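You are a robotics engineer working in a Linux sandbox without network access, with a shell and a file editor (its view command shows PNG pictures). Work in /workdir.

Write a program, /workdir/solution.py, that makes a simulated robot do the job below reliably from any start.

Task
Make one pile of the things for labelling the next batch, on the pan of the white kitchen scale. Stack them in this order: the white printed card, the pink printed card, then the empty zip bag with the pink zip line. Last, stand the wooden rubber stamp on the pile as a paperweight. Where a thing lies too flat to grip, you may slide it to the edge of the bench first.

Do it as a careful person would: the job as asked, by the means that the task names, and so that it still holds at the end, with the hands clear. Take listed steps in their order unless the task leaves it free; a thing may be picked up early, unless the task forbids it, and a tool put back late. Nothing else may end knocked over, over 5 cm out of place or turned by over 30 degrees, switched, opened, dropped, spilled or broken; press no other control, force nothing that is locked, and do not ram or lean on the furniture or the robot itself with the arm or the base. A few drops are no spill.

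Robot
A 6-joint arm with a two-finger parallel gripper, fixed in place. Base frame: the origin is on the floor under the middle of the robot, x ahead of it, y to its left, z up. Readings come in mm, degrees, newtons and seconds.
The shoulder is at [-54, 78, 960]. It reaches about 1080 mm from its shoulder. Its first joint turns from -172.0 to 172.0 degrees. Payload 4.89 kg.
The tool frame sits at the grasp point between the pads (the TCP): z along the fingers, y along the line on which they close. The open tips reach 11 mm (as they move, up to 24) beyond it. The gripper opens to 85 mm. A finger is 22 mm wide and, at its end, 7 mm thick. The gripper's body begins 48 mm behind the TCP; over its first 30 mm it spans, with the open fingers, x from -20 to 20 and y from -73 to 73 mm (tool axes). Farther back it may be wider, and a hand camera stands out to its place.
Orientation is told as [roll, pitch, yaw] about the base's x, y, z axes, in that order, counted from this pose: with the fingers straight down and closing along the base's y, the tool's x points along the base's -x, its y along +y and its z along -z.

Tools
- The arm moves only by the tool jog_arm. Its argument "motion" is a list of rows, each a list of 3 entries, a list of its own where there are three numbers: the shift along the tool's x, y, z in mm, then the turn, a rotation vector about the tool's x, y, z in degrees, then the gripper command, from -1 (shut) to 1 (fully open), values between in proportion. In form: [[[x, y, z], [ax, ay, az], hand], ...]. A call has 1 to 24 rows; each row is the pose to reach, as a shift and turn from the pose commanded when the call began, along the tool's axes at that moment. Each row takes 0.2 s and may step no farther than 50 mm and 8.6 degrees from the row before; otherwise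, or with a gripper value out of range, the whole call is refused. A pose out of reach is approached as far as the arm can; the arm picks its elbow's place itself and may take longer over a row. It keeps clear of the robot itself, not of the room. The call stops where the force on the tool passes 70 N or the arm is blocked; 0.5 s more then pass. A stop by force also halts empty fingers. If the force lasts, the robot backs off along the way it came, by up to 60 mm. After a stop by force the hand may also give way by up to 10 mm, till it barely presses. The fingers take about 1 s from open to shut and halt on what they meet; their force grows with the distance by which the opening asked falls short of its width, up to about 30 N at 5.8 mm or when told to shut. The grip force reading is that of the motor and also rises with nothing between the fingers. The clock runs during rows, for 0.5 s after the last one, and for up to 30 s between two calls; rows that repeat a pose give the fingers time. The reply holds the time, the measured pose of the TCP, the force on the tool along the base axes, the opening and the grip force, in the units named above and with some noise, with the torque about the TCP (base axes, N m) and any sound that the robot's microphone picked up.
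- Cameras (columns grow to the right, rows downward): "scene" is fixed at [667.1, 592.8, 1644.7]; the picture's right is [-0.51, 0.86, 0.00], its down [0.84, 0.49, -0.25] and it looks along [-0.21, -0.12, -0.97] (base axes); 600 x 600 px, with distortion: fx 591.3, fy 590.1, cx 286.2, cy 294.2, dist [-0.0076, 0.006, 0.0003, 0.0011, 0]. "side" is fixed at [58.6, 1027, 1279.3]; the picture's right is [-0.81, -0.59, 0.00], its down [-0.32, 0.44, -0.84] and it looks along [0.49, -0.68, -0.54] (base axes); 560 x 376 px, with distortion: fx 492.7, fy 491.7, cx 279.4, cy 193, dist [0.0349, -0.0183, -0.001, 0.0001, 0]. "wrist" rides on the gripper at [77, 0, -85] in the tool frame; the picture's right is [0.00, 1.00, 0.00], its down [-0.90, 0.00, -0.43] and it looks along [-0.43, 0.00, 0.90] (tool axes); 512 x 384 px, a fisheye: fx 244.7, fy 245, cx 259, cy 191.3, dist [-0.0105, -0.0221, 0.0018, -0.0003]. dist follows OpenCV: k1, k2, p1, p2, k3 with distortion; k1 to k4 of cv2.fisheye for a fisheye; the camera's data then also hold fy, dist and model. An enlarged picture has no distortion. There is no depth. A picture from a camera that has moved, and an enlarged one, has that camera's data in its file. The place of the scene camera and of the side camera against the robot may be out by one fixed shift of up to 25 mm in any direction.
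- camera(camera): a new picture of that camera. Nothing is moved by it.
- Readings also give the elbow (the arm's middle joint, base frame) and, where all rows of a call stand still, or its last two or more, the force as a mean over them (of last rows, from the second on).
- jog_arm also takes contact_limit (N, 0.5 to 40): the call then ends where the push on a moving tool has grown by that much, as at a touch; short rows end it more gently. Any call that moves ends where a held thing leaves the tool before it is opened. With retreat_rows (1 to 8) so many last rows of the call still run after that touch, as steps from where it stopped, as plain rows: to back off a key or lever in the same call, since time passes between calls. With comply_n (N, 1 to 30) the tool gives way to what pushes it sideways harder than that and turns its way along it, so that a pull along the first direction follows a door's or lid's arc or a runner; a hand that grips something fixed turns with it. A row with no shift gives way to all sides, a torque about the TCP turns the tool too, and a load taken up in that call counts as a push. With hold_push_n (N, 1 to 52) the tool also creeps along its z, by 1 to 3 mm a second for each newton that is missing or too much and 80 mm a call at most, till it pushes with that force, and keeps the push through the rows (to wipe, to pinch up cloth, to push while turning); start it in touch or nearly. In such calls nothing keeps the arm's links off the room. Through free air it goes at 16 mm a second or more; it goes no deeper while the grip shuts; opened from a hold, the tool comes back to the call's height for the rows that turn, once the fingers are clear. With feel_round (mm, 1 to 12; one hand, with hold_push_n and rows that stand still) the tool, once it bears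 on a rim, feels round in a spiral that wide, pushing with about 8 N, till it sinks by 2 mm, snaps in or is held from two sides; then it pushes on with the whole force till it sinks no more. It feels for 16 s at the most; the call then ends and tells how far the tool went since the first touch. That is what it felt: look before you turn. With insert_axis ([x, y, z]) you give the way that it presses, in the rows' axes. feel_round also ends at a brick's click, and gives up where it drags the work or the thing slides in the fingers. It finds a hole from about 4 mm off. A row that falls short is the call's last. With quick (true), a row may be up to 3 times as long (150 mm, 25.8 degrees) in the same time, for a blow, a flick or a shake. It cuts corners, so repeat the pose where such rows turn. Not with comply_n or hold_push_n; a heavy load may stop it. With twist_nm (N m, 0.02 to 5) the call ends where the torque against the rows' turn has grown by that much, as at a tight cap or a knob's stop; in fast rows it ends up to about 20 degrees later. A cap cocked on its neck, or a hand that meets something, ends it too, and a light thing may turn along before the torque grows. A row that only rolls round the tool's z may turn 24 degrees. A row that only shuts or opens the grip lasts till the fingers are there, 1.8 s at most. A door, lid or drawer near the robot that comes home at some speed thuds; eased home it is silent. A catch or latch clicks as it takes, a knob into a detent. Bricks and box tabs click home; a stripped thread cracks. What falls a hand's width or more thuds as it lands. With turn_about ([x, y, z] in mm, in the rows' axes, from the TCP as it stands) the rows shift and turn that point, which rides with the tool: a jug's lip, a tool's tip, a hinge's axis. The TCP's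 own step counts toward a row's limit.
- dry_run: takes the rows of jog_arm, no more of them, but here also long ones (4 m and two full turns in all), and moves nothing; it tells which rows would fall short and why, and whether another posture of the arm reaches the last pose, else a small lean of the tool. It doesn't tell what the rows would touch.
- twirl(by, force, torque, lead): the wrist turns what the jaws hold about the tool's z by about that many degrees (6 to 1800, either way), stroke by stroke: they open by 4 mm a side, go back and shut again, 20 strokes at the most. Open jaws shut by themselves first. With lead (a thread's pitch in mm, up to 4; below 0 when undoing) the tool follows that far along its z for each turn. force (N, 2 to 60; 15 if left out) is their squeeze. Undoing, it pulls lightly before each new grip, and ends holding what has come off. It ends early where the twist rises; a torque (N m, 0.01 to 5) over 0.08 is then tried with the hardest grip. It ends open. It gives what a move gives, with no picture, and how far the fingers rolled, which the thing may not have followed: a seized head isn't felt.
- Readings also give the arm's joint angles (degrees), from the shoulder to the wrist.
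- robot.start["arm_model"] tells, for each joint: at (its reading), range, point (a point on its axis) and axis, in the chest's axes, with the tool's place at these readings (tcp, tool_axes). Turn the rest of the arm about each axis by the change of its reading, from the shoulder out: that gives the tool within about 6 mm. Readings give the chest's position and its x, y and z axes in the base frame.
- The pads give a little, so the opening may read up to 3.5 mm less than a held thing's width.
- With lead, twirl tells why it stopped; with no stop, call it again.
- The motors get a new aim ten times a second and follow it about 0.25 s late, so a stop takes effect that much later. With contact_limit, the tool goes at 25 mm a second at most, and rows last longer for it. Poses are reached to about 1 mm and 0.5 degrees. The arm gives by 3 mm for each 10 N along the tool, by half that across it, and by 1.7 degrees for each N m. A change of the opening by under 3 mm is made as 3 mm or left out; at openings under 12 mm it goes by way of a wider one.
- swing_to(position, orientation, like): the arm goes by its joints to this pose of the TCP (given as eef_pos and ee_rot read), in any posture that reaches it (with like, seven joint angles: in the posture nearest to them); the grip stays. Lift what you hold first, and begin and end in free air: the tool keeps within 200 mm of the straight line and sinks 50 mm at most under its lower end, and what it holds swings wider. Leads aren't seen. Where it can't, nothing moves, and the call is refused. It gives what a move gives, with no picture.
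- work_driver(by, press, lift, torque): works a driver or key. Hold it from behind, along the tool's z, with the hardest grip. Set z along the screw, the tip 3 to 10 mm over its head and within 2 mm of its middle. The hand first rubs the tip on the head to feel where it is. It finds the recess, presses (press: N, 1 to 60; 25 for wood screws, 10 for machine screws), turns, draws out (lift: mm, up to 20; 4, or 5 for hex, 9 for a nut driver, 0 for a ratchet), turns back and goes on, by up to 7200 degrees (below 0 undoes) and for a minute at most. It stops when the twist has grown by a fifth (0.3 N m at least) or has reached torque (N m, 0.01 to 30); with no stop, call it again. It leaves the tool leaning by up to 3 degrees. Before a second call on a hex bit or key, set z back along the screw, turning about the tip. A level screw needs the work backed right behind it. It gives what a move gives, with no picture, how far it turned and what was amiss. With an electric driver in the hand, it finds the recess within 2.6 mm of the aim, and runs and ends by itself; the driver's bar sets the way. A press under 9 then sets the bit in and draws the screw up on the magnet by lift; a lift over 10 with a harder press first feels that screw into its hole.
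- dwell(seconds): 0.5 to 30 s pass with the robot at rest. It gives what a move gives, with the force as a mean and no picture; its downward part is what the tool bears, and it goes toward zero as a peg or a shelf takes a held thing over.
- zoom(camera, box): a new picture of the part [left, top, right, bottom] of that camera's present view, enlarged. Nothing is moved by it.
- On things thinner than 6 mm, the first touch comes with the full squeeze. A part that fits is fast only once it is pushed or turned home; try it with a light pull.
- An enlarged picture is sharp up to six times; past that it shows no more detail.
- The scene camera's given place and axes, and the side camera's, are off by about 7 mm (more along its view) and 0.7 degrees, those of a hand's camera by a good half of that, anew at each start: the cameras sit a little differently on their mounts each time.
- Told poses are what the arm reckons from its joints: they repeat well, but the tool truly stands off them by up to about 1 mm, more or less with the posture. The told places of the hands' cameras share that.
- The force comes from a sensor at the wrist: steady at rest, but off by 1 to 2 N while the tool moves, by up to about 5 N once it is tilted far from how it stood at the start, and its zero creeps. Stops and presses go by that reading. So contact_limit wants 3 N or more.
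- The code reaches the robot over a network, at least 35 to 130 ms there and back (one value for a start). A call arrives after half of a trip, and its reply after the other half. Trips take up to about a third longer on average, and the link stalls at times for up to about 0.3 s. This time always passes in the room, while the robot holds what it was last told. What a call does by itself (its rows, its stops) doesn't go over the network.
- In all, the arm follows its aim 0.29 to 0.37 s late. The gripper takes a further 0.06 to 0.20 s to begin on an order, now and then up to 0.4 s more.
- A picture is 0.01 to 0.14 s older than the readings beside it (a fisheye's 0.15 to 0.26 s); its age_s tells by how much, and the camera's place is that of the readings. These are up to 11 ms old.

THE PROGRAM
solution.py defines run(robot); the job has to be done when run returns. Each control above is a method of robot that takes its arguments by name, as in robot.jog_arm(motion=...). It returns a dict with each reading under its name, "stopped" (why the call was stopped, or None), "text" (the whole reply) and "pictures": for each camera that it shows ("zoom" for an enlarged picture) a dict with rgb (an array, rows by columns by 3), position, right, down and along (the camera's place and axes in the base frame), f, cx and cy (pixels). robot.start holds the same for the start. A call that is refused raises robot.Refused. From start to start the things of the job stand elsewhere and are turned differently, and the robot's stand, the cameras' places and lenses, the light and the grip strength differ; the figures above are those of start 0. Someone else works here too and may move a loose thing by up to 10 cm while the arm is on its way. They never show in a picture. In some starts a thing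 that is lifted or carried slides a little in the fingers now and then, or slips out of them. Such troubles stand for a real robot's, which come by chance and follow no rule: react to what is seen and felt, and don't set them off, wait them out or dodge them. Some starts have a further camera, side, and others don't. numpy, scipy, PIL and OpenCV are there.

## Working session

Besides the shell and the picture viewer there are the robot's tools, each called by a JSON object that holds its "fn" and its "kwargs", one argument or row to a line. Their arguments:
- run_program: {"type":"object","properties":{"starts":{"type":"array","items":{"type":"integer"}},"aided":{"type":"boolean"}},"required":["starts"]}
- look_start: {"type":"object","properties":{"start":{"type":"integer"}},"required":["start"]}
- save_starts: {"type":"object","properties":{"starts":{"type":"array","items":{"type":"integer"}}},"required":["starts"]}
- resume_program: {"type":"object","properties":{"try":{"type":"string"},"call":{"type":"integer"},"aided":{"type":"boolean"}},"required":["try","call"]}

Start 0 reads:
time: 0.0
eef_pos: [200.1, 443.4, 1015.0]
ee_rot: [0.0, -0.1, 0.0]
force: [0.0, 0.0, 0.0]
torque: [0.0, 0.0, 0.0]
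opening: 85.3
finger_force: 0.1
joint angles: [55.7, -3.5, 0.0, 112.4, 109.0, 90.1, 55.8]
elbow: [39.8, -16.9, 1384.0]
chest position: [-0.2, -0.1, 960.1]
chest axes: [[1.0, 0.0, 0.0], [0.0, 1.0, 0.0], [0.0, 0.0, 1.0]]
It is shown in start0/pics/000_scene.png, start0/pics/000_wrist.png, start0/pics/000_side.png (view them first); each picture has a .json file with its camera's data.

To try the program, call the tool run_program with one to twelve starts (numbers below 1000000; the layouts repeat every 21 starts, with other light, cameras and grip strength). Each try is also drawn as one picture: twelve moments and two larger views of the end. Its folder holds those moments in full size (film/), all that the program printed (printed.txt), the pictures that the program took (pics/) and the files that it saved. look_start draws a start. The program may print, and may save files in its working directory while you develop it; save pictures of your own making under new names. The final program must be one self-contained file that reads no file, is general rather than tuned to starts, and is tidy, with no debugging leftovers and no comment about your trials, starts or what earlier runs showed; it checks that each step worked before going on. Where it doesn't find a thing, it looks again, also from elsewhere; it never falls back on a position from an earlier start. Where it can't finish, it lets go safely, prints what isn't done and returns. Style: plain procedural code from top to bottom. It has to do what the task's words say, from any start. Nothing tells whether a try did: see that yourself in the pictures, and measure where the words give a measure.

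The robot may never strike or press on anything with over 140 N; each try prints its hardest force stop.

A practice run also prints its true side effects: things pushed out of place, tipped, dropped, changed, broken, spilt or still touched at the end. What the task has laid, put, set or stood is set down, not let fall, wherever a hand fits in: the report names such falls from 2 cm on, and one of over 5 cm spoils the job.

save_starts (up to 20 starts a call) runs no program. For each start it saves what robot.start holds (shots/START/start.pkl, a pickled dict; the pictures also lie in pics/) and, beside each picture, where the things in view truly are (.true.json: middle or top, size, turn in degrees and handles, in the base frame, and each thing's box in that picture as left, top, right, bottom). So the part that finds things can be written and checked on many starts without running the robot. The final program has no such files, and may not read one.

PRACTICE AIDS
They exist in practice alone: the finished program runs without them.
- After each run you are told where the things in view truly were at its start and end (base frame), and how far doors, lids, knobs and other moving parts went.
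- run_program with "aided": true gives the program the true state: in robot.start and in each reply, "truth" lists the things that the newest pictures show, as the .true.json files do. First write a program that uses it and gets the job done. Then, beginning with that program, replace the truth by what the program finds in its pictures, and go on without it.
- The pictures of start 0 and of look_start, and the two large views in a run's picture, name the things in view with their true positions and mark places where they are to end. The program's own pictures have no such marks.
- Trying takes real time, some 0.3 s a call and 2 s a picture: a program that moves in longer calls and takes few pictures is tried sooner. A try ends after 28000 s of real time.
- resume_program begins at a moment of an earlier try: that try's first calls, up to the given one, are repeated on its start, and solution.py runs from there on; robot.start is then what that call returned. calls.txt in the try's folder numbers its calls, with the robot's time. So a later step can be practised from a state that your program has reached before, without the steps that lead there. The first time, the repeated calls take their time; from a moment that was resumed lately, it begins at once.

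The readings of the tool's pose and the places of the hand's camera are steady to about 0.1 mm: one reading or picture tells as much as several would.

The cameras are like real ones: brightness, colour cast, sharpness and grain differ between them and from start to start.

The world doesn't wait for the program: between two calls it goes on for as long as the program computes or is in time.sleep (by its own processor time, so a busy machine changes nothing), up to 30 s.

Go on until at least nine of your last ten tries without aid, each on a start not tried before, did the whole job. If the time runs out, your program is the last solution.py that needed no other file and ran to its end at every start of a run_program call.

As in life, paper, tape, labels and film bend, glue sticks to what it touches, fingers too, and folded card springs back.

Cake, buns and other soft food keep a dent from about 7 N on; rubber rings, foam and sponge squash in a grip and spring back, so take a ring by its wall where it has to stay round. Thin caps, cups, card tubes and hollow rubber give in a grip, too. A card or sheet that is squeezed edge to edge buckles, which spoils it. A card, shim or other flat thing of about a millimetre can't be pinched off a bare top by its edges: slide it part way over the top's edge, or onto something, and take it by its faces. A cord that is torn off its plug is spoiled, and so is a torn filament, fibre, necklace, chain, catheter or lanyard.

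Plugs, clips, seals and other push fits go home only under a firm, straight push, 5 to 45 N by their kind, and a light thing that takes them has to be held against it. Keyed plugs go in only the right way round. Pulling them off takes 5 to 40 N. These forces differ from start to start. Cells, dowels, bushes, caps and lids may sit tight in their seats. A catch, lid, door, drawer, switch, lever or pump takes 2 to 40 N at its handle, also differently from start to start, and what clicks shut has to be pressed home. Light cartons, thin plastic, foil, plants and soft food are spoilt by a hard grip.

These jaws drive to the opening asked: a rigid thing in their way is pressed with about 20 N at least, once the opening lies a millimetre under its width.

```bash
cd /workdir; ls -laR . | head -50; cat start0/pics/*.json; nproc; free -g; python3 -c "import numpy, scipy, cv2, PIL; print(numpy.__version__, scipy.__version__, cv2.__version__, PIL.__version__)"; pip list 2>/dev/null
```

```text
.:
total 16
drwxr-xr-x  4 agent agent 4096 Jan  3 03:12 .
drwxr-xr-x 22 root  root  4096 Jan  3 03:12 ..
drwxr-xr-x  2 agent agent 4096 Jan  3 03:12 pics
drwxr-xr-x  3 agent agent 4096 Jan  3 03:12 start0

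./pics:
total 8
drwxr-xr-x 2 agent agent 4096 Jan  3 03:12 .
drwxr-xr-x 4 agent agent 4096 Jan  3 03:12 ..

./start0:
total 12
drwxr-xr-x 3 agent agent 4096 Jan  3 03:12 .
drwxr-xr-x 4 agent agent 4096 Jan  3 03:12 ..
drwxr-xr-x 2 agent agent 4096 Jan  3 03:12 pics

./start0/pics:
total 1124
drwxr-xr-x 2 agent agent   4096 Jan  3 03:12 .
drwxr-xr-x 3 agent agent   4096 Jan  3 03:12 ..
-rw-r--r-- 1 agent agent    273 Jan  1  1970 000_scene.json
-rw-r--r-- 1 agent agent 545623 Jan  1  1970 000_scene.png
-rw-r--r-- 1 agent agent    274 Jan  1  1970 000_side.json
-rw-r--r-- 1 agent agent 313454 Jan  1  1970 000_side.png
-rw-r--r-- 1 agent agent    267 Jan  1  1970 000_wrist.json
-rw-r--r-- 1 agent agent 262314 Jan  1  1970 000_wrist.png
{"position": [667.1, 592.8, 1644.7], "right": [-0.5074, 0.8617, 0.0], "down": [0.8354, 0.4918, -0.2454], "along": [-0.2115, -0.1245, -0.9694], "f": 591.3, "cx": 286.2, "cy": 294.2, "fy": 590.1, "dist": [-0.0076, 0.006, 0.0003, 0.0011, 0], "model": "radial", "age_s": 0.138}{"position": [58.6, 1027.0, 1279.3], "right": [-0.8097, -0.5869, 0.0], "down": [-0.3181, 0.4388, -0.8404], "along": [0.4932, -0.6804, -0.5419], "f": 492.7, "cx": 279.4, "cy": 193.0, "fy": 491.7, "dist": [0.0349, -0.0183, -0.001, 0.0001, 0], "model": "radial", "age_s": 0.13}{"position": [123.3, 443.6, 1099.7], "right": [-0.0012, 1.0, -0.0005], "down": [0.902, 0.0014, 0.4318], "along": [0.4318, 0.0, -0.902], "f": 244.7, "cx": 259.0, "cy": 191.3, "fy": 245.0, "dist": [-0.0105, -0.0221, 0.0018, -0.0003], "model": "fisheye", "age_s": 0.208}2
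               total        used        free      shared  buff/cache   available
Mem:               3           0           3           0           0           3
Swap:              0           0           0
2.3.5 1.16.1 4.12.0 12.3.0
```

View /workdir/start0/pics/000_scene.png

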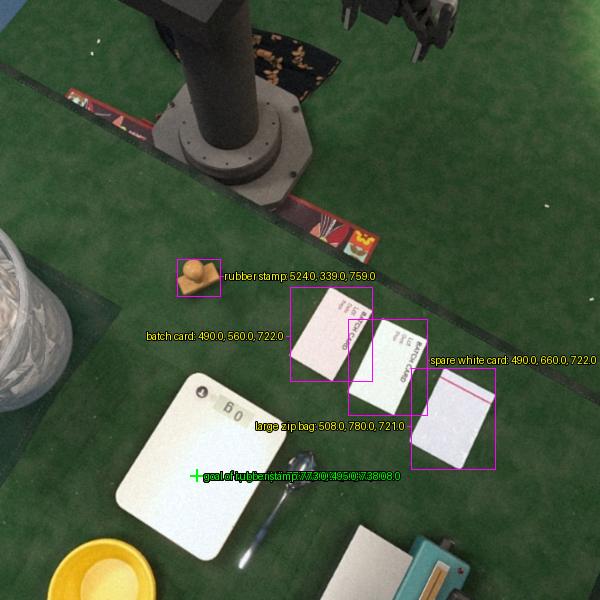

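View /workdir/start0/pics/000_wrist.png

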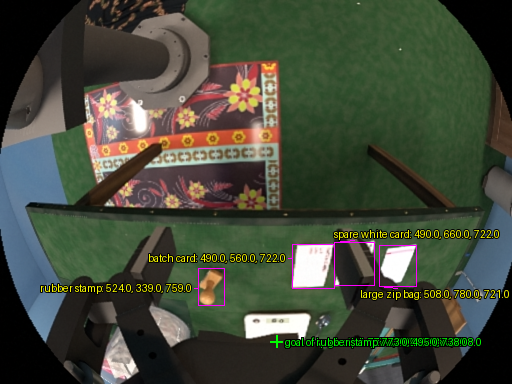

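View /workdir/start0/pics/000_side.png

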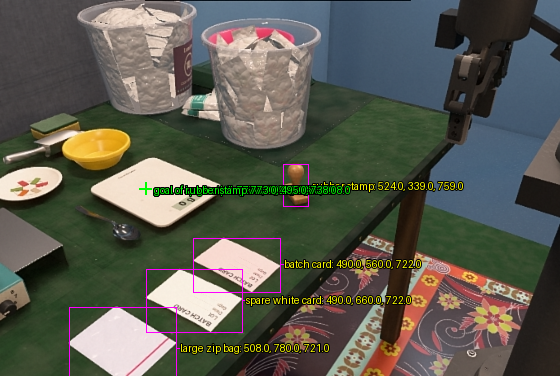

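{"fn": "save_starts", "kwargs": {
  "starts": [0,1,2,3,4,5,6,7,8,9,10,11,12,13,14,15,16,17,18,19]
}}

```text
shots/0: start.pkl, pics/000_scene.true.json, pics/000_wrist.true.json, pics/000_side.true.json
shots/1: start.pkl, pics/000_scene.true.json, pics/000_wrist.true.json, pics/000_side.true.json
shots/2: start.pkl, pics/000_scene.true.json, pics/000_wrist.true.json, pics/000_side.true.json
shots/3: start.pkl, pics/000_scene.true.json, pics/000_wrist.true.json, pics/000_side.true.json
shots/4: start.pkl, pics/000_scene.true.json, pics/000_wrist.true.json, pics/000_side.true.json
shots/5: start.pkl, pics/000_scene.true.json, pics/000_wrist.true.json, pics/000_side.true.json
shots/6: start.pkl, pics/000_scene.true.json, pics/000_wrist.true.json, pics/000_side.true.json
shots/7: start.pkl, pics/000_scene.true.json, pics/000_wrist.true.json, pics/000_side.true.json
shots/8: start.pkl, pics/000_scene.true.json, pics/000_wrist.true.json, pics/000_side.true.json
shots/9: start.pkl, pics/000_scene.true.json, pics/000_wrist.true.json, pics/000_side.true.json
shots/10: start.pkl, pics/000_scene.true.json, pics/000_wrist.true.json, pics/000_side.true.json
shots/11: start.pkl, pics/000_scene.true.json, pics/000_wrist.true.json, pics/000_side.true.json
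shots/12: start.pkl, pics/000_scene.true.json, pics/000_wrist.true.json, pics/000_side.true.json
shots/13: start.pkl, pics/000_scene.true.json, pics/000_wrist.true.json, pics/000_side.true.json
shots/14: start.pkl, pics/000_scene.true.json, pics/000_wrist.true.json, pics/000_side.true.json
shots/15: start.pkl, pics/000_scene.true.json, pics/000_wrist.true.json, pics/000_side.true.json
shots/16: start.pkl, pics/000_scene.true.json, pics/000_wrist.true.json, pics/000_side.true.json
shots/17: start.pkl, pics/000_scene.true.json, pics/000_wrist.true.json, pics/000_side.true.json
shots/18: start.pkl, pics/000_scene.true.json, pics/000_wrist.true.json, pics/000_side.true.json
shots/19: start.pkl, pics/000_scene.true.json, pics/000_wrist.true.json, pics/000_side.true.json
```

```bash
cd /workdir; ls -R shots | head -40; cat shots/0/pics/*scene.true.json
```

```text
shots:
0
1
10
11
12
13
14
15
16
17
18
19
2
3
4
5
6
7
8
9

shots/0:
pics
start.pkl

shots/0/pics:
000_scene.json
000_scene.png
000_scene.true.json
000_side.json
000_side.png
000_side.true.json
000_wrist.json
000_wrist.png
000_wrist.true.json

shots/1:
pics
start.pkl
{"time_s": 0.0, "things": [{"name": "spare white card", "centre": [490.0, 660.0, 722.0], "corners": [[551.0, 702.0, 720.0], [424.0, 693.0, 720.0], [429.0, 618.0, 720.0], [556.0, 627.0, 720.0]], "top_z": 723.0, "own_corners": [[429.0, 618.0, 720.0], [556.0, 627.0, 720.0], [551.0, 702.0, 720.0], [424.0, 693.0, 720.0]], "lies_open": 1.0, "box": [348, 319, 427, 415]}, {"name": "kitchen scale pan", "top": [773.0, 495.0, 738.0], "size": [146.0, 140.0], "yaw": -90.0}, {"name": "batch card", "centre": [490.0, 560.0, 722.0], "corners": [[553.0, 598.0, 720.0], [427.0, 598.0, 720.0], [427.0, 522.0, 720.0], [553.0, 522.0, 720.0]], "top_z": 723.0, "own_corners": [[427.0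, 522.0, 720.0], [553.0, 522.0, 720.0], [553.0, 598.0, 720.0], [427.0, 598.0, 720.0]], "lies_open": 1.0, "box": [290, 287, 372, 381]}, {"name": "large zip bag", "centre": [508.0, 780.0, 721.0], "corners": [[571.0, 825.0, 721.0], [446.0, 820.0, 720.0], [449.0, 735.0, 720.0], [574.0, 740.0, 721.0]], "top_z": 722.0, "own_corners": [[574.0, 740.0, 721.0], [571.0, 825.0, 721.0], [446.0, 820.0, 720.0], [449.0, 735.0, 720.0]], "lies_open": 1.0, "box": [411, 368, 495, 469]}, {"name": "rubber stamp", "centre": [524.0, 339.0, 759.0], "size": [62.0, 32.0, 78.0], "yaw": -33.0, "tilt": 0, "foot_top_z": [720.0, 798.0], "handles": [[524.0, 339.0, 781.0]], "box": [177, 259, 220, 296]}]}
```

{"fn": "save_starts", "kwargs": {
  "starts": [20,21,22,23,24,25,26,27,28,29,30,31,32,33,34,35,36,37,38,39]
}}

```text
shots/20: start.pkl, pics/000_scene.true.json, pics/000_wrist.true.json, pics/000_side.true.json
shots/21: start.pkl, pics/000_scene.true.json, pics/000_wrist.true.json, pics/000_side.true.json
shots/22: start.pkl, pics/000_scene.true.json, pics/000_wrist.true.json, pics/000_side.true.json
shots/23: start.pkl, pics/000_scene.true.json, pics/000_wrist.true.json, pics/000_side.true.json
shots/24: start.pkl, pics/000_scene.true.json, pics/000_wrist.true.json, pics/000_side.true.json
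shots/25: start.pkl, pics/000_scene.true.json, pics/000_wrist.true.json, pics/000_side.true.json
shots/26: start.pkl, pics/000_scene.true.json, pics/000_wrist.true.json, pics/000_side.true.json
shots/27: start.pkl, pics/000_scene.true.json, pics/000_wrist.true.json, pics/000_side.true.json
shots/28: start.pkl, pics/000_scene.true.json, pics/000_wrist.true.json, pics/000_side.true.json
shots/29: start.pkl, pics/000_scene.true.json, pics/000_wrist.true.json, pics/000_side.true.json
shots/30: start.pkl, pics/000_scene.true.json, pics/000_wrist.true.json, pics/000_side.true.json
shots/31: start.pkl, pics/000_scene.true.json, pics/000_wrist.true.json, pics/000_side.true.json
shots/32: start.pkl, pics/000_scene.true.json, pics/000_wrist.true.json, pics/000_side.true.json
shots/33: start.pkl, pics/000_scene.true.json, pics/000_wrist.true.json, pics/000_side.true.json
shots/34: start.pkl, pics/000_scene.true.json, pics/000_wrist.true.json, pics/000_side.true.json
shots/35: start.pkl, pics/000_scene.true.json, pics/000_wrist.true.json, pics/000_side.true.json
shots/36: start.pkl, pics/000_scene.true.json, pics/000_wrist.true.json, pics/000_side.true.json
shots/37: start.pkl, pics/000_scene.true.json, pics/000_wrist.true.json, pics/000_side.true.json
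shots/38: start.pkl, pics/000_scene.true.json, pics/000_wrist.true.json, pics/000_side.true.json
shots/39: start.pkl, pics/000_scene.true.json, pics/000_wrist.true.json, pics/000_side.true.json
```

```bash
cd /workdir; cat > /tmp/a.py <<'E'
import pickle, json, numpy as np, cv2
s=pickle.load(open('shots/0/start.pkl','rb'))
for k,v in s.items():
    if k=='pictures':
        for c,p in v.items(): print(c,{a:(b if a!='rgb' else b.shape) for a,b in p.items()})
    else: print(k,v)
ims=[]
for i in range(21):
    s=pickle.load(open(f'shots/{i}/start.pkl','rb'))
    print(i, s['eef_pos'], s['ee_rot'], s['chest position'] if 'chest position' in s else '', {c:(p['rgb'].shape,np.round(p['position'])) for c,p in s['pictures'].items()})
    t={}
    for c in s['pictures']:
        for th in json.load(open(f'shots/{i}/pics/000_{c}.true.json'))['things']: t[th['name']]=th
    for n,th in t.items():
        if 'corners' in th:
            c=np.array(th['own_corners']); d=c[1]-c[0]; e=c[2]-c[1]
            print('   ',n,th['centre'],th['top_z'],round(np.linalg.norm(d)),round(np.linalg.norm(e)),round(np.degrees(np.arctan2(d[1],d[0]))))
        else: print('   ',n,{k:v for k,v in th.items() if k not in('name','box')})
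E
python3 /tmp/a.py
```

```text
stopped None
text time: 0.0
eef_pos: [200.1, 443.4, 1015.0]
ee_rot: [0.0, -0.1, 0.0]
force: [0.0, 0.0, 0.0]
torque: [0.0, 0.0, 0.0]
opening: 85.3
finger_force: 0.1
joint angles: [55.7, -3.5, 0.0, 112.4, 109.0, 90.1, 55.8]
elbow: [39.8, -16.9, 1384.0]
chest position: [-0.2, -0.1, 960.1]
chest axes: [[1.0, 0.0, 0.0], [0.0, 1.0, 0.0], [0.0, 0.0, 1.0]]
time 0.0
eef_pos [200.1, 443.4, 1015.0]
ee_rot [0.0, -0.1, 0.0]
force [0.0, 0.0, 0.0]
torque [0.0, 0.0, 0.0]
opening 85.3
finger_force 0.1
joint angles [55.7, -3.5, 0.0, 112.4, 109.0, 90.1, 55.8]
elbow [39.8, -16.9, 1384.0]
chest position [-0.2, -0.1, 960.1]
chest axes [[1.0, 0.0, 0.0], [0.0, 1.0, 0.0], [0.0, 0.0, 1.0]]
scene {'position': array([ 667.1,  592.8, 1644.7]), 'right': array([-0.5074,  0.8617,  0.    ]), 'down': array([ 0.8354,  0.4918, -0.2454]), 'along': array([-0.2115, -0.1245, -0.9694]), 'f': 591.3, 'cx': 286.2, 'cy': 294.2, 'fy': 590.1, 'dist': array([-0.0076,  0.006 ,  0.0003,  0.0011,  0.    ]), 'model': 'radial', 'age_s': 0.138, 'rgb': (600, 600, 3)}
wrist {'position': array([ 123.3,  443.6, 1099.7]), 'right': array([-1.2e-03,  1.0e+00, -5.0e-04]), 'down': array([0.902 , 0.0014, 0.4318]), 'along': array([ 0.4318,  0.    , -0.902 ]), 'f': 244.7, 'cx': 259.0, 'cy': 191.3, 'fy': 245.0, 'dist': array([-0.0105, -0.0221,  0.0018, -0.0003]), 'model': 'fisheye', 'age_s': 0.208, 'rgb': (384, 512, 3)}
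side {'position': array([  58.6, 1027. , 1279.3]), 'right': array([-0.8097, -0.5869,  0.    ]), 'down': array([-0.3181,  0.4388, -0.8404]), 'along': array([ 0.4932, -0.6804, -0.5419]), 'f': 492.7, 'cx': 279.4, 'cy': 193.0, 'fy': 491.7, 'dist': array([ 0.0349, -0.0183, -0.001 ,  0.0001,  0.    ]), 'model': 'radial', 'age_s': 0.13, 'rgb': (376, 560, 3)}
arm_model {'at': [55.74, -3.48, 0.0, 112.42, 109.0, 90.05, 55.76], 'range': [[-170.0, 170.0], [-95.0, 112.0], [0.0, 0.0], [2.0, 164.0], [-66.0, 273.0], [-170.0, 170.0], [-175.0, 175.0]], 'point': [[60.0, 0.0, 0.0], [-54.1, 77.7, 0.0], [-54.1, 77.7, 0.0], [39.7, -17.4, 424.2], [248.4, 289.1, 297.0], [143.4, 360.6, 297.0], [199.9, 443.3, 197.1]], 'axis': [[0.0, 0.0, 1.0], [-0.8265, 0.5629, 0.0], [0.0, 0.0, 0.0], [-0.8265, 0.5629, 0.0], [0.8265, -0.5629, 0.0], [-0.5629, -0.8265, -0.001], [0.0013, 0.0003, -1.0]], 'slides': [False, False, False, False, False, False, False], 'tcp': [200.1, 443.3, 55.0], 'tool_axes': [[-1.0, 0.0003, -0.0013], [0.0003, 1.0, 0.0003], [0.0013, 0.0003, -1.0]]}
0 [200.1, 443.4, 1015.0] [0.0, -0.1, 0.0] [-0.2, -0.1, 960.1] {'scene': ((600, 600, 3), array([ 667.,  593., 1645.])), 'wrist': ((384, 512, 3), array([ 123.,  444., 1100.])), 'side': ((376, 560, 3), array([  59., 1027., 1279.]))}
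    spare white card [490.0, 660.0, 722.0] 723.0 127 75 4
    kitchen scale pan {'top': [773.0, 495.0, 738.0], 'size': [146.0, 140.0], 'yaw': -90.0}
    batch card [490.0, 560.0, 722.0] 723.0 126 76 0
    large zip bag [508.0, 780.0, 721.0] 722.0 85 125 92
    rubber stamp {'centre': [524.0, 339.0, 759.0], 'size': [62.0, 32.0, 78.0], 'yaw': -33.0, 'tilt': 0, 'foot_top_z': [720.0, 798.0], 'handles': [[524.0, 339.0, 781.0]]}
1 [338.8, 409.6, 957.2] [0.0, 0.0, 0.0] [0.2, -0.0, 959.9] {'scene': ((600, 600, 3), array([ 612.,  644., 1583.])), 'wrist': ((384, 512, 3), array([ 262.,  410., 1042.])), 'side': ((376, 560, 3), array([1381.,  375., 1638.]))}
    spare white card [540.0, 560.0, 722.0] 723.0 127 75 4
    kitchen scale pan {'top': [823.0, 395.0, 738.0], 'size': [146.0, 140.0], 'yaw': -90.0}
    batch card [540.0, 460.0, 722.0] 723.0 126 76 0
    large zip bag [558.0, 680.0, 721.0] 722.0 85 125 92
    rubber stamp {'centre': [513.0, 246.0, 759.0], 'size': [62.0, 32.0, 78.0], 'yaw': 26.0, 'tilt': 0, 'foot_top_z': [720.0, 798.0], 'handles': [[513.0, 246.0, 781.0]]}
    kitchen scale tare button {'centre': [719.0, 340.0, 739.0], 'handles': [[719.0, 340.0, 741.0]], 'moves': 'slides', 'axis': [0.0, 0.0, -1.0], 'now': -0.0, 'shut_open': [0.0, 2.0]}
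2 [520.4, 208.2, 1018.1] [0.0, 0.0, -0.2] [-0.1, -0.1, 960.0] {'scene': ((600, 600, 3), array([ 834.,  469., 1602.])), 'wrist': ((384, 512, 3), array([ 444.,  209., 1103.])), 'side': ((376, 560, 3), array([  95.,  701., 1279.]))}
    spare white card [490.0, 560.0, 722.0] 723.0 127 75 4
    kitchen scale pan {'top': [773.0, 395.0, 738.0], 'size': [146.0, 140.0], 'yaw': -90.0}
    batch card [490.0, 460.0, 722.0] 723.0 126 76 0
    large zip bag [508.0, 680.0, 721.0] 722.0 85 125 92
    rubber stamp {'centre': [583.0, 294.0, 759.0], 'size': [62.0, 32.0, 78.0], 'yaw': 79.0, 'tilt': 0, 'foot_top_z': [720.0, 798.0], 'handles': [[583.0, 294.0, 781.0]]}
    mixed cracker bag {'centre': [786.0, 91.0, 891.0], 'size': [62.0, 92.0, 20.0], 'yaw': 18.0, 'tilt': 44, 'foot_top_z': [845.0, 937.0]}
3 [385.7, 478.3, 979.9] [0.0, 0.0, 0.0] [-0.0, 0.0, 960.0] {'scene': ((600, 600, 3), array([ 604.,  340., 1691.])), 'wrist': ((384, 512, 3), array([ 309.,  478., 1065.])), 'side': ((376, 560, 3), array([ 381., 1077., 1263.]))}
    spare white card [490.0, 610.0, 722.0] 723.0 127 75 4
    kitchen scale pan {'top': [773.0, 445.0, 738.0], 'size': [146.0, 140.0], 'yaw': -90.0}
    batch card [490.0, 510.0, 722.0] 723.0 126 76 0
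    large zip bag [508.0, 730.0, 721.0] 722.0 85 125 92
    rubber stamp {'centre': [471.0, 101.0, 759.0], 'size': [62.0, 32.0, 78.0], 'yaw': 129.0, 'tilt': 0, 'foot_top_z': [720.0, 798.0], 'handles': [[471.0, 101.0, 781.0]]}
    kitchen scale tare button {'centre': [669.0, 390.0, 739.0], 'handles': [[669.0, 390.0, 741.0]], 'moves': 'slides', 'axis': [0.0, 0.0, -1.0], 'now': -0.0, 'shut_open': [0.0, 2.0]}
    spoon {'centre': [755.0, 570.0, 729.0], 'size': [189.0, 39.0, 18.0], 'yaw': 178.0, 'tilt': 0, 'foot_top_z': [720.0, 738.0], 'handles': [[781.0, 569.0, 728.0]]}
    kitchen scale {'centre': [755.0, 445.0, 729.0], 'size': [170.0, 220.0, 18.0], 'yaw': -90.0, 'tilt': 0, 'foot_top_z': [720.0, 738.0]}
4 [380.9, 243.9, 1002.0] [0.0, 0.1, 0.0] [-0.1, 0.1, 960.0] {'scene': ((600, 600, 3), array([ 839.,  635., 1574.])), 'wrist': ((384, 512, 3), array([ 305.,  245., 1087.])), 'side': ((376, 560, 3), array([1028.,   32., 1284.]))}
    spare white card [440.0, 610.0, 722.0] 723.0 127 75 4
    kitchen scale pan {'top': [723.0, 445.0, 738.0], 'size': [146.0, 140.0], 'yaw': -90.0}
    batch card [440.0, 510.0, 722.0] 723.0 126 76 0
    large zip bag [458.0, 730.0, 721.0] 722.0 85 125 92
    rubber stamp {'centre': [407.0, 330.0, 759.0], 'size': [62.0, 32.0, 78.0], 'yaw': 118.0, 'tilt': 0, 'foot_top_z': [720.0, 798.0], 'handles': [[407.0, 330.0, 781.0]]}
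    mixed cracker bag {'centre': [647.0, 153.0, 770.0], 'size': [62.0, 92.0, 20.0], 'yaw': -136.0, 'tilt': 96, 'foot_top_z': [723.0, 817.0]}
5 [258.3, 389.2, 939.5] [0.0, 0.0, 0.0] [0.1, 0.0, 960.1] {'scene': ((600, 600, 3), array([ 712.,  355., 1603.])), 'wrist': ((384, 512, 3), array([ 182.,  390., 1024.])), 'side': ((376, 560, 3), array([ 725., 1031., 1290.]))}
    spare white card [490.0, 560.0, 722.0] 723.0 127 75 4
    kitchen scale pan {'top': [773.0, 395.0, 738.0], 'size': [146.0, 140.0], 'yaw': -90.0}
    batch card [490.0, 460.0, 722.0] 723.0 126 76 0
    large zip bag [508.0, 680.0, 721.0] 722.0 85 125 92
    rubber stamp {'centre': [495.0, 220.0, 759.0], 'size': [62.0, 32.0, 78.0], 'yaw': -40.0, 'tilt': 0, 'foot_top_z': [720.0, 798.0], 'handles': [[495.0, 220.0, 781.0]]}
6 [413.7, 491.0, 996.3] [0.0, 0.0, 0.0] [0.0, -0.0, 959.9] {'scene': ((600, 600, 3), array([ 822.,  316., 1595.])), 'wrist': ((384, 512, 3), array([ 338.,  491., 1081.])), 'side': ((376, 560, 3), array([ 775., 1222., 1699.]))}
    spare white card [440.0, 610.0, 722.0] 723.0 127 75 4
    kitchen scale pan {'top': [723.0, 445.0, 738.0], 'size': [146.0, 140.0], 'yaw': -90.0}
    batch card [440.0, 510.0, 722.0] 723.0 126 76 0
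    large zip bag [458.0, 730.0, 721.0] 722.0 85 125 92
    rubber stamp {'centre': [384.0, 262.0, 759.0], 'size': [62.0, 32.0, 78.0], 'yaw': -38.0, 'tilt': 0, 'foot_top_z': [720.0, 798.0], 'handles': [[384.0, 262.0, 781.0]]}
    kitchen scale tare button {'centre': [619.0, 390.0, 739.0], 'handles': [[619.0, 390.0, 741.0]], 'moves': 'slides', 'axis': [0.0, 0.0, -1.0], 'now': -0.0, 'shut_open': [0.0, 2.0]}
    spoon {'centre': [705.0, 570.0, 729.0], 'size': [189.0, 39.0, 18.0], 'yaw': 178.0, 'tilt': 0, 'foot_top_z': [720.0, 738.0], 'handles': [[731.0, 569.0, 728.0]]}
    kitchen scale {'centre': [705.0, 445.0, 729.0], 'size': [170.0, 220.0, 18.0], 'yaw': -90.0, 'tilt': 0, 'foot_top_z': [720.0, 738.0]}
    mixed cracker bag {'centre': [674.0, 137.0, 914.0], 'size': [62.0, 92.0, 20.0], 'yaw': -171.0, 'tilt': 59, 'foot_top_z': [862.0, 966.0]}
    sealer timer dial {'centre': [623.0, 795.0, 743.0], 'handles': [[622.0, 795.0, 743.0]], 'moves': 'turns', 'axis': [1.0, 0.0, 0.0], 'pivot': [630.0, 795.0, 743.0], 'now': -85.7, 'shut_open': [-120.0, 120.0]}
7 [287.9, 342.9, 948.7] [0.0, 0.0, 0.0] [0.0, 0.1, 960.2] {'scene': ((600, 600, 3), array([ 774.,  339., 1600.])), 'wrist': ((384, 512, 3), array([ 211.,  343., 1034.])), 'side': ((376, 560, 3), array([1233.,  935., 1636.]))}
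    spare white card [540.0, 560.0, 722.0] 723.0 127 75 4
    kitchen scale pan {'top': [823.0, 395.0, 738.0], 'size': [146.0, 140.0], 'yaw': -90.0}
    batch card [540.0, 460.0, 722.0] 723.0 126 76 0
    large zip bag [558.0, 680.0, 721.0] 722.0 85 125 92
    rubber stamp {'centre': [668.0, 264.0, 759.0], 'size': [62.0, 32.0, 78.0], 'yaw': -131.0, 'tilt': 0, 'foot_top_z': [720.0, 798.0], 'handles': [[668.0, 264.0, 781.0]]}
8 [530.5, -124.1, 957.9] [0.1, 0.0, -0.4] [0.1, 0.1, 960.0] {'scene': ((600, 600, 3), array([ 809.,  269., 1735.])), 'wrist': ((384, 512, 3), array([ 454., -123., 1043.])), 'side': ((376, 560, 3), array([ 205.,  648., 1562.]))}
    spare white card [440.0, 560.0, 722.0] 723.0 127 75 4
    kitchen scale pan {'top': [723.0, 395.0, 738.0], 'size': [146.0, 140.0], 'yaw': -90.0}
    batch card [440.0, 460.0, 722.0] 723.0 126 76 0
    large zip bag [458.0, 680.0, 721.0] 722.0 85 125 92
    rubber stamp {'centre': [490.0, 212.0, 759.0], 'size': [62.0, 32.0, 78.0], 'yaw': 175.0, 'tilt': 0, 'foot_top_z': [720.0, 798.0], 'handles': [[490.0, 212.0, 781.0]]}
    mixed cracker bag {'centre': [743.0, -58.0, 860.0], 'size': [62.0, 92.0, 20.0], 'yaw': -162.0, 'tilt': 95, 'foot_top_z': [813.0, 908.0]}
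9 [531.7, 322.9, 986.8] [0.0, -0.1, 0.1] [-0.1, -0.0, 959.9] {'scene': ((600, 600, 3), array([ 784.,  576., 1615.])), 'wrist': ((384, 512, 3), array([ 455.,  323., 1072.])), 'side': ((376, 560, 3), array([1274.,  336., 1373.]))}
    spare white card [540.0, 560.0, 722.0] 723.0 127 75 4
    kitchen scale pan {'top': [823.0, 395.0, 738.0], 'size': [146.0, 140.0], 'yaw': -90.0}
    batch card [540.0, 460.0, 722.0] 723.0 126 76 0
    large zip bag [558.0, 680.0, 721.0] 722.0 85 125 92
    rubber stamp {'centre': [568.0, 196.0, 759.0], 'size': [62.0, 32.0, 78.0], 'yaw': 21.0, 'tilt': 0, 'foot_top_z': [720.0, 798.0], 'handles': [[568.0, 196.0, 781.0]]}
    kitchen scale tare button {'centre': [719.0, 340.0, 739.0], 'handles': [[719.0, 340.0, 741.0]], 'moves': 'slides', 'axis': [0.0, 0.0, -1.0], 'now': -0.0, 'shut_open': [0.0, 2.0]}
    mixed cracker bag {'centre': [770.0, 29.0, 908.0], 'size': [62.0, 92.0, 20.0], 'yaw': -90.0, 'tilt': 21, 'foot_top_z': [879.0, 937.0]}
    kitchen scale {'centre': [805.0, 395.0, 729.0], 'size': [170.0, 220.0, 18.0], 'yaw': -90.0, 'tilt': 0, 'foot_top_z': [720.0, 738.0]}
10 [236.9, 447.2, 966.8] [0.0, 0.0, 0.0] [0.0, -0.2, 960.1] {'scene': ((600, 600, 3), array([ 572.,  312., 1646.])), 'wrist': ((384, 512, 3), array([ 160.,  448., 1052.])), 'side': ((376, 560, 3), array([ 541., -198., 1351.]))}
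    spare white card [490.0, 610.0, 722.0] 723.0 127 75 4
    kitchen scale pan {'top': [773.0, 445.0, 738.0], 'size': [146.0, 140.0], 'yaw': -90.0}
    batch card [490.0, 510.0, 722.0] 723.0 126 76 0
    large zip bag [508.0, 730.0, 721.0] 722.0 85 125 92
    rubber stamp {'centre': [566.0, 133.0, 759.0], 'size': [62.0, 32.0, 78.0], 'yaw': -55.0, 'tilt': 0, 'foot_top_z': [720.0, 798.0], 'handles': [[566.0, 133.0, 781.0]]}
11 [453.2, 298.5, 936.7] [0.0, 0.1, 0.0] [-0.1, 0.0, 960.0] {'scene': ((600, 600, 3), array([ 579.,  451., 1711.])), 'wrist': ((384, 512, 3), array([ 377.,  299., 1022.])), 'side': ((376, 560, 3), array([ 876., 1400., 1512.]))}
    spare white card [490.0, 660.0, 722.0] 723.0 127 75 4
    kitchen scale pan {'top': [773.0, 495.0, 738.0], 'size': [146.0, 140.0], 'yaw': -90.0}
    batch card [490.0, 560.0, 722.0] 723.0 126 76 0
    large zip bag [508.0, 780.0, 721.0] 722.0 85 125 92
    rubber stamp {'centre': [497.0, 106.0, 759.0], 'size': [62.0, 32.0, 78.0], 'yaw': 114.0, 'tilt': 0, 'foot_top_z': [720.0, 798.0], 'handles': [[497.0, 106.0, 781.0]]}
    mixed cracker bag {'centre': [674.0, 108.0, 821.0], 'size': [62.0, 92.0, 20.0], 'yaw': -83.0, 'tilt': 110, 'foot_top_z': [766.0, 875.0]}
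12 [542.3, 143.8, 1004.7] [0.2, 0.0, 0.1] [0.2, -0.0, 959.9] {'scene': ((600, 600, 3), array([ 631.,  393., 1681.])), 'wrist': ((384, 512, 3), array([ 465.,  144., 1090.])), 'side': ((376, 560, 3), array([1192.,  858., 1821.]))}
    spare white card [490.0, 660.0, 722.0] 723.0 127 75 4
    kitchen scale pan {'top': [773.0, 495.0, 738.0], 'size': [146.0, 140.0], 'yaw': -90.0}
    batch card [490.0, 560.0, 722.0] 723.0 126 76 0
    large zip bag [508.0, 780.0, 721.0] 722.0 85 125 92
    rubber stamp {'centre': [502.0, 173.0, 759.0], 'size': [62.0, 32.0, 78.0], 'yaw': -80.0, 'tilt': 0, 'foot_top_z': [720.0, 798.0], 'handles': [[502.0, 173.0, 781.0]]}
    mixed cracker bag {'centre': [771.0, 108.0, 907.0], 'size': [62.0, 92.0, 20.0], 'yaw': 4.0, 'tilt': 7, 'foot_top_z': [890.0, 923.0]}
13 [143.6, 460.4, 933.8] [0.1, 0.0, 0.0] [0.1, -0.0, 959.9] {'scene': ((600, 600, 3), array([ 620.,   58., 1664.])), 'wrist': ((384, 512, 3), array([  67.,  461., 1019.])), 'side': ((376, 560, 3), array([ 870.,  974., 1351.]))}
    spare white card [540.0, 610.0, 722.0] 723.0 127 75 4
    kitchen scale pan {'top': [823.0, 445.0, 738.0], 'size': [146.0, 140.0], 'yaw': -90.0}
    batch card [540.0, 510.0, 722.0] 723.0 126 76 0
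    large zip bag [558.0, 730.0, 721.0] 722.0 85 125 92
    rubber stamp {'centre': [481.0, 31.0, 759.0], 'size': [62.0, 32.0, 78.0], 'yaw': -53.0, 'tilt': 0, 'foot_top_z': [720.0, 798.0], 'handles': [[481.0, 31.0, 781.0]]}
14 [419.7, 491.4, 942.9] [0.0, 0.0, 0.0] [0.1, 0.1, 959.9] {'scene': ((600, 600, 3), array([ 670.,  307., 1612.])), 'wrist': ((384, 512, 3), array([ 343.,  492., 1028.])), 'side': ((376, 560, 3), array([1203.,  370., 1322.]))}
    spare white card [440.0, 560.0, 722.0] 723.0 127 75 4
    kitchen scale pan {'top': [723.0, 395.0, 738.0], 'size': [146.0, 140.0], 'yaw': -90.0}
    batch card [440.0, 460.0, 722.0] 723.0 126 76 0
    large zip bag [458.0, 680.0, 721.0] 722.0 85 125 92
    rubber stamp {'centre': [510.0, 221.0, 759.0], 'size': [62.0, 32.0, 78.0], 'yaw': 136.0, 'tilt': 0, 'foot_top_z': [720.0, 798.0], 'handles': [[510.0, 221.0, 781.0]]}
    kitchen scale tare button {'centre': [619.0, 340.0, 739.0], 'handles': [[619.0, 340.0, 741.0]], 'moves': 'slides', 'axis': [0.0, 0.0, -1.0], 'now': -0.0, 'shut_open': [0.0, 2.0]}
    spoon {'centre': [705.0, 520.0, 729.0], 'size': [189.0, 39.0, 18.0], 'yaw': 178.0, 'tilt': 0, 'foot_top_z': [720.0, 738.0], 'handles': [[731.0, 519.0, 728.0]]}
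    kitchen scale {'centre': [705.0, 395.0, 729.0], 'size': [170.0, 220.0, 18.0], 'yaw': -90.0, 'tilt': 0, 'foot_top_z': [720.0, 738.0]}
    sealer timer dial {'centre': [623.0, 745.0, 743.0], 'handles': [[622.0, 745.0, 743.0]], 'moves': 'turns', 'axis': [1.0, 0.0, 0.0], 'pivot': [630.0, 745.0, 743.0], 'now': -85.7, 'shut_open': [-120.0, 120.0]}
    sealer arm {'centre': [769.0, 745.0, 853.0], 'handles': [[696.0, 745.0, 906.0]], 'moves': 'turns', 'axis': [0.0, -1.0, 0.0], 'pivot': [908.0, 745.0, 791.0], 'now': -22.0, 'shut_open': [-22.0, 0.0]}
15 [391.6, 285.0, 972.0] [0.0, 0.0, 0.0] [0.1, 0.1, 960.0] {'scene': ((600, 600, 3), array([ 573.,  281., 1629.])), 'wrist': ((384, 512, 3), array([ 315.,  285., 1057.])), 'side': ((376, 560, 3), array([  35.,  732., 1346.]))}
    spare white card [490.0, 610.0, 722.0] 723.0 127 75 4
    kitchen scale pan {'top': [773.0, 445.0, 738.0], 'size': [146.0, 140.0], 'yaw': -90.0}
    batch card [490.0, 510.0, 722.0] 723.0 126 76 0
    large zip bag [508.0, 730.0, 721.0] 722.0 85 125 92
    rubber stamp {'centre': [410.0, 277.0, 759.0], 'size': [62.0, 32.0, 78.0], 'yaw': -36.0, 'tilt': 0, 'foot_top_z': [720.0, 798.0], 'handles': [[410.0, 277.0, 781.0]]}
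    mixed cracker bag {'centre': [671.0, 98.0, 770.0], 'size': [62.0, 92.0, 20.0], 'yaw': -97.0, 'tilt': 99, 'foot_top_z': [722.0, 817.0]}
    kitchen scale tare button {'centre': [669.0, 390.0, 739.0], 'handles': [[669.0, 390.0, 741.0]], 'moves': 'slides', 'axis': [0.0, 0.0, -1.0], 'now': -0.0, 'shut_open': [0.0, 2.0]}
16 [269.7, 583.8, 983.9] [0.0, 0.0, 0.0] [0.0, 0.1, 959.9] {'scene': ((600, 600, 3), array([ 646.,  390., 1716.])), 'wrist': ((384, 512, 3), array([ 193.,  584., 1069.])), 'side': ((376, 560, 3), array([1454.,  343., 2177.]))}
    spare white card [440.0, 660.0, 722.0] 723.0 127 75 4
    kitchen scale pan {'top': [723.0, 495.0, 738.0], 'size': [146.0, 140.0], 'yaw': -90.0}
    batch card [440.0, 560.0, 722.0] 723.0 126 76 0
    large zip bag [458.0, 780.0, 721.0] 722.0 85 125 92
    rubber stamp {'centre': [357.0, 113.0, 759.0], 'size': [62.0, 32.0, 78.0], 'yaw': 151.0, 'tilt': 0, 'foot_top_z': [720.0, 798.0], 'handles': [[357.0, 113.0, 781.0]]}
17 [563.0, -5.1, 978.4] [0.0, 0.0, 0.0] [-0.1, 0.1, 959.9] {'scene': ((600, 600, 3), array([ 619.,  281., 1690.])), 'wrist': ((384, 512, 3), array([ 486.,   -5., 1063.])), 'side': ((376, 560, 3), array([ 913.,  940., 1340.]))}
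    spare white card [490.0, 560.0, 722.0] 723.0 127 75 4
    kitchen scale pan {'top': [773.0, 395.0, 738.0], 'size': [146.0, 140.0], 'yaw': -90.0}
    batch card [490.0, 460.0, 722.0] 723.0 126 76 0
    large zip bag [508.0, 680.0, 721.0] 722.0 85 125 92
    rubber stamp {'centre': [441.0, 279.0, 759.0], 'size': [62.0, 32.0, 78.0], 'yaw': -34.0, 'tilt': 0, 'foot_top_z': [720.0, 798.0], 'handles': [[441.0, 279.0, 781.0]]}
    mixed cracker bag {'centre': [771.0, 8.0, 907.0], 'size': [62.0, 92.0, 20.0], 'yaw': 4.0, 'tilt': 7, 'foot_top_z': [890.0, 923.0]}
18 [486.3, 7.1, 975.6] [0.0, 0.0, 0.0] [0.0, 0.3, 960.0] {'scene': ((600, 600, 3), array([ 151.,  426., 1980.])), 'wrist': ((384, 512, 3), array([ 410.,    8., 1060.])), 'side': ((376, 560, 3), array([1037.,   18., 1461.]))}
    spare white card [440.0, 610.0, 722.0] 723.0 127 75 4
    kitchen scale pan {'top': [723.0, 445.0, 738.0], 'size': [146.0, 140.0], 'yaw': -90.0}
    batch card [440.0, 510.0, 722.0] 723.0 126 76 0
    large zip bag [458.0, 730.0, 721.0] 722.0 85 125 92
    rubber stamp {'centre': [375.0, 377.0, 759.0], 'size': [62.0, 32.0, 78.0], 'yaw': 119.0, 'tilt': 0, 'foot_top_z': [720.0, 798.0], 'handles': [[375.0, 377.0, 781.0]]}
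    mixed cracker bag {'centre': [674.0, 137.0, 914.0], 'size': [62.0, 92.0, 20.0], 'yaw': -171.0, 'tilt': 59, 'foot_top_z': [862.0, 966.0]}
19 [368.2, 488.0, 927.6] [-0.1, 0.0, 0.0] [-0.0, 0.2, 959.9] {'scene': ((600, 600, 3), array([ 772.,  243., 1603.])), 'wrist': ((384, 512, 3), array([ 292.,  488., 1012.])), 'side': ((376, 560, 3), array([ -35.,  633., 1303.]))}
    spare white card [440.0, 610.0, 722.0] 723.0 127 75 4
    kitchen scale pan {'top': [723.0, 445.0, 738.0], 'size': [146.0, 140.0], 'yaw': -90.0}
    batch card [440.0, 510.0, 722.0] 723.0 126 76 0
    large zip bag [458.0, 730.0, 721.0] 722.0 85 125 92
    rubber stamp {'centre': [480.0, 171.0, 759.0], 'size': [62.0, 32.0, 78.0], 'yaw': -4.0, 'tilt': 0, 'foot_top_z': [720.0, 798.0], 'handles': [[480.0, 171.0, 781.0]]}
    kitchen scale tare button {'centre': [619.0, 390.0, 739.0], 'handles': [[619.0, 390.0, 741.0]], 'moves': 'slides', 'axis': [0.0, 0.0, -1.0], 'now': -0.0, 'shut_open': [0.0, 2.0]}
    spoon {'centre': [705.0, 570.0, 729.0], 'size': [189.0, 39.0, 18.0], 'yaw': 178.0, 'tilt': 0, 'foot_top_z': [720.0, 738.0], 'handles': [[731.0, 569.0, 728.0]]}
    kitchen scale {'centre': [705.0, 445.0, 729.0], 'size': [170.0, 220.0, 18.0], 'yaw': -90.0, 'tilt': 0, 'foot_top_z': [720.0, 738.0]}
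    sealer timer dial {'centre': [623.0, 795.0, 743.0], 'handles': [[622.0, 795.0, 743.0]], 'moves': 'turns', 'axis': [1.0, 0.0, 0.0], 'pivot': [630.0, 795.0, 743.0], 'now': -85.7, 'shut_open': [-120.0, 120.0]}
    mixed cracker bag {'centre': [624.0, 131.0, 851.0], 'size': [62.0, 92.0, 20.0], 'yaw': -123.0, 'tilt': 102, 'foot_top_z': [796.0, 906.0]}
20 [393.9, 384.5, 986.5] [0.0, 0.0, 0.0] [-0.1, -0.1, 960.0] {'scene': ((600, 600, 3), array([ 599.,  590., 1598.])), 'wrist': ((384, 512, 3), array([ 317.,  385., 1072.])), 'side': ((376, 560, 3), array([ 963.,  936., 1277.]))}
    spare white card [440.0, 560.0, 722.0] 723.0 127 75 4
    kitchen scale pan {'top': [723.0, 395.0, 738.0], 'size': [146.0, 140.0], 'yaw': -90.0}
    batch card [440.0, 460.0, 722.0] 723.0 126 76 0
    large zip bag [458.0, 680.0, 721.0] 722.0 85 125 92
    rubber stamp {'centre': [602.0, 232.0, 759.0], 'size': [62.0, 32.0, 78.0], 'yaw': -2.0, 'tilt': 0, 'foot_top_z': [720.0, 798.0], 'handles': [[602.0, 232.0, 781.0]]}
    kitchen scale tare button {'centre': [619.0, 340.0, 739.0], 'handles': [[619.0, 340.0, 741.0]], 'moves': 'slides', 'axis': [0.0, 0.0, -1.0], 'now': -0.0, 'shut_open': [0.0, 2.0]}
    mixed cracker bag {'centre': [647.0, 103.0, 770.0], 'size': [62.0, 92.0, 20.0], 'yaw': -136.0, 'tilt': 96, 'foot_top_z': [723.0, 817.0]}
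    kitchen scale {'centre': [705.0, 395.0, 729.0], 'size': [170.0, 220.0, 18.0], 'yaw': -90.0, 'tilt': 0, 'foot_top_z': [720.0, 738.0]}
    spoon {'centre': [705.0, 520.0, 729.0], 'size': [189.0, 39.0, 18.0], 'yaw': 178.0, 'tilt': 0, 'foot_top_z': [720.0, 738.0], 'handles': [[731.0, 519.0, 728.0]]}
```

```bash
cd /workdir; mkdir -p w; cat > /tmp/a.py <<'E'
import pickle, json, numpy as np, cv2
from PIL import Image
def mont(ids,c,fn,w,h,n):
    rows=(len(ids)+n-1)//n
    M=Image.new('RGB',(w*n,h*rows))
    for k,i in enumerate(ids):
        s=pickle.load(open(f'shots/{i}/start.pkl','rb'))
        if c not in s['pictures']: continue
        a=s['pictures'][c]['rgb'].copy()
        cv2.putText(a,str(i),(10,30),0,1,(255,255,0),2)
        M.paste(Image.fromarray(a).resize((w,h)),((k%n)*w,(k//n)*h))
    M.save(fn)
mont(range(1,13),'scene','w/m1.png',480,480,4)
mont(range(13,25),'scene','w/m2.png',480,480,4)
mont(range(1,13),'wrist','w/m3.png',512,384,4)
mont(range(1,13),'side','w/m4.png',500,336,4)
for i in range(21,40):
    s=pickle.load(open(f'shots/{i}/start.pkl','rb'))
    print(i, s['eef_pos'], {c:(p['rgb'].shape,np.round(p['position']),p['f']) for c,p in s['pictures'].items()})
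    t={}
    for c in s['pictures']:
        for th in json.load(open(f'shots/{i}/pics/000_{c}.true.json'))['things']: t[th['name']]=th
    print('    ',t['spare white card']['centre'],t['rubber stamp']['centre'],t['rubber stamp']['yaw'])
E
python3 /tmp/a.py
```

```text
21 [509.3, 235.6, 975.6] {'scene': ((600, 600, 3), array([ 831.,  500., 1631.]), 720.2), 'wrist': ((384, 512, 3), array([ 433.,  236., 1060.]), 244.7), 'side': ((376, 560, 3), array([1299.,  300., 1261.]), 511.8)}
     [490.0, 660.0, 722.0] [524.0, 339.0, 759.0] -33.0
22 [512.2, 335.4, 932.4] {'scene': ((600, 600, 3), array([ 761.,  473., 1628.]), 826.3), 'wrist': ((384, 512, 3), array([ 436.,  336., 1017.]), 244.7), 'side': ((376, 560, 3), array([ 712., 1040., 1345.]), 479.5)}
     [540.0, 560.0, 722.0] [513.0, 246.0, 759.0] 26.0
23 [521.7, 204.5, 1003.4] {'scene': ((600, 600, 3), array([ 775.,  430., 1615.]), 705.3), 'wrist': ((384, 512, 3), array([ 445.,  205., 1088.]), 244.7), 'side': ((376, 560, 3), array([ 143.,  663., 1361.]), 432.4)}
     [490.0, 560.0, 722.0] [583.0, 294.0, 759.0] 79.0
24 [472.7, 334.2, 1028.8] {'scene': ((600, 600, 3), array([ 611.,  541., 1692.]), 677.7), 'wrist': ((384, 512, 3), array([ 396.,  334., 1114.]), 244.7), 'side': ((376, 560, 3), array([ 988., -102., 1432.]), 511.8)}
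     [490.0, 610.0, 722.0] [471.0, 101.0, 759.0] 129.0
25 [566.8, 26.4, 1016.5] {'scene': ((600, 600, 3), array([ 661.,  558., 1679.]), 826.3), 'wrist': ((384, 512, 3), array([ 490.,   27., 1101.]), 244.7), 'side': ((376, 560, 3), array([ 411., 1051., 1322.]), 437.6)}
     [440.0, 610.0, 722.0] [407.0, 330.0, 759.0] 118.0
26 [442.1, 8.7, 957.3] {'scene': ((600, 600, 3), array([ 840.,  286., 1670.]), 599.1), 'wrist': ((384, 512, 3), array([ 365.,    9., 1042.]), 244.7), 'side': ((376, 560, 3), array([ 612., 1055., 1279.]), 460.6)}
     [490.0, 560.0, 722.0] [495.0, 220.0, 759.0] -40.0
27 [348.6, 442.4, 961.3] {'scene': ((600, 600, 3), array([ 840.,  579., 1600.]), 807.7), 'wrist': ((384, 512, 3), array([ 272.,  443., 1046.]), 244.7), 'side': ((376, 560, 3), array([ 890., 1071., 1264.]), 511.8)}
     [440.0, 610.0, 722.0] [384.0, 262.0, 759.0] -38.0
28 [514.6, 221.8, 971.0] {'scene': ((600, 600, 3), array([ 818.,  656., 1574.]), 820.3), 'wrist': ((384, 512, 3), array([ 438.,  222., 1056.]), 244.7), 'side': ((376, 560, 3), array([ 219.,  586., 1411.]), 442.9)}
     [540.0, 560.0, 722.0] [668.0, 264.0, 759.0] -131.0
29 [176.4, 621.3, 988.6] {'scene': ((600, 600, 3), array([ 384.,  336., 1662.]), 826.3), 'wrist': ((384, 512, 3), array([ 100.,  622., 1073.]), 244.7), 'side': ((376, 560, 3), array([ 595., 1006., 1420.]), 511.8)}
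     [440.0, 560.0, 722.0] [490.0, 212.0, 759.0] 175.0
30 [318.7, 314.3, 952.6] {'scene': ((600, 600, 3), array([ 555.,  515., 1614.]), 535.7), 'wrist': ((384, 512, 3), array([ 242.,  315., 1038.]), 244.7), 'side': ((376, 560, 3), array([1035.,  129., 1407.]), 511.8)}
     [540.0, 560.0, 722.0] [568.0, 196.0, 759.0] 21.0
31 [491.5, 329.2, 1012.9] {'scene': ((600, 600, 3), array([ 894.,  235., 1630.]), 826.3), 'wrist': ((384, 512, 3), array([ 415.,  330., 1098.]), 244.7), 'side': ((376, 560, 3), array([ 258.,  837., 1430.]), 430.5)}
     [490.0, 610.0, 722.0] [566.0, 133.0, 759.0] -55.0
32 [519.8, -59.2, 934.8] {'scene': ((600, 600, 3), array([ 883.,  247., 1730.]), 568.9), 'wrist': ((384, 512, 3), array([ 443.,  -59., 1019.]), 244.7), 'side': ((376, 560, 3), array([ 167.,  996., 1826.]), 511.8)}
     [490.0, 660.0, 722.0] [497.0, 106.0, 759.0] 114.0
33 [201.8, 559.8, 943.8] {'scene': ((600, 600, 3), array([ 508.,  359., 1658.]), 521.2), 'wrist': ((384, 512, 3), array([ 125.,  560., 1028.]), 244.7), 'side': ((376, 560, 3), array([ 192.,  875., 1458.]), 457.2)}
     [490.0, 660.0, 722.0] [502.0, 173.0, 759.0] -80.0
34 [394.9, 476.0, 930.0] {'scene': ((600, 600, 3), array([ 886.,  162., 1670.]), 692.0), 'wrist': ((384, 512, 3), array([ 318.,  476., 1015.]), 244.7), 'side': ((376, 560, 3), array([1037.,  747., 1529.]), 506.7)}
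     [540.0, 610.0, 722.0] [481.0, 31.0, 759.0] -53.0
35 [509.0, 12.0, 954.7] {'scene': ((600, 600, 3), array([ 867.,  317., 1659.]), 635.0), 'wrist': ((384, 512, 3), array([ 432.,   12., 1040.]), 244.7), 'side': ((376, 560, 3), array([ 832., 1011., 1305.]), 511.8)}
     [440.0, 560.0, 722.0] [510.0, 221.0, 759.0] 136.0
36 [511.9, -10.2, 951.4] {'scene': ((600, 600, 3), array([ 770.,  357., 1696.]), 570.9), 'wrist': ((384, 512, 3), array([ 435.,  -10., 1036.]), 244.7), 'side': ((376, 560, 3), array([1277.,  596., 1313.]), 511.8)}
     [490.0, 610.0, 722.0] [410.0, 277.0, 759.0] -36.0
37 [520.9, 207.2, 965.3] {'scene': ((600, 600, 3), array([ 464.,  612., 1713.]), 717.5), 'wrist': ((384, 512, 3), array([ 444.,  207., 1050.]), 244.7), 'side': ((376, 560, 3), array([ 977.,  123., 1562.]), 511.8)}
     [440.0, 660.0, 722.0] [357.0, 113.0, 759.0] 151.0
38 [520.0, 343.8, 943.6] {'scene': ((600, 600, 3), array([ 606.,  628., 1610.]), 789.1), 'wrist': ((384, 512, 3), array([ 444.,  344., 1028.]), 244.7), 'side': ((376, 560, 3), array([1176.,  720., 1313.]), 511.8)}
     [490.0, 560.0, 722.0] [441.0, 279.0, 759.0] -34.0
39 [310.5, 535.4, 959.5] {'scene': ((600, 600, 3), array([ 617.,  291., 1555.]), 826.3), 'wrist': ((384, 512, 3), array([ 234.,  536., 1044.]), 244.7), 'side': ((376, 560, 3), array([ 666., 1071., 1290.]), 475.7)}
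     [440.0, 610.0, 722.0] [375.0, 377.0, 759.0] 119.0
```

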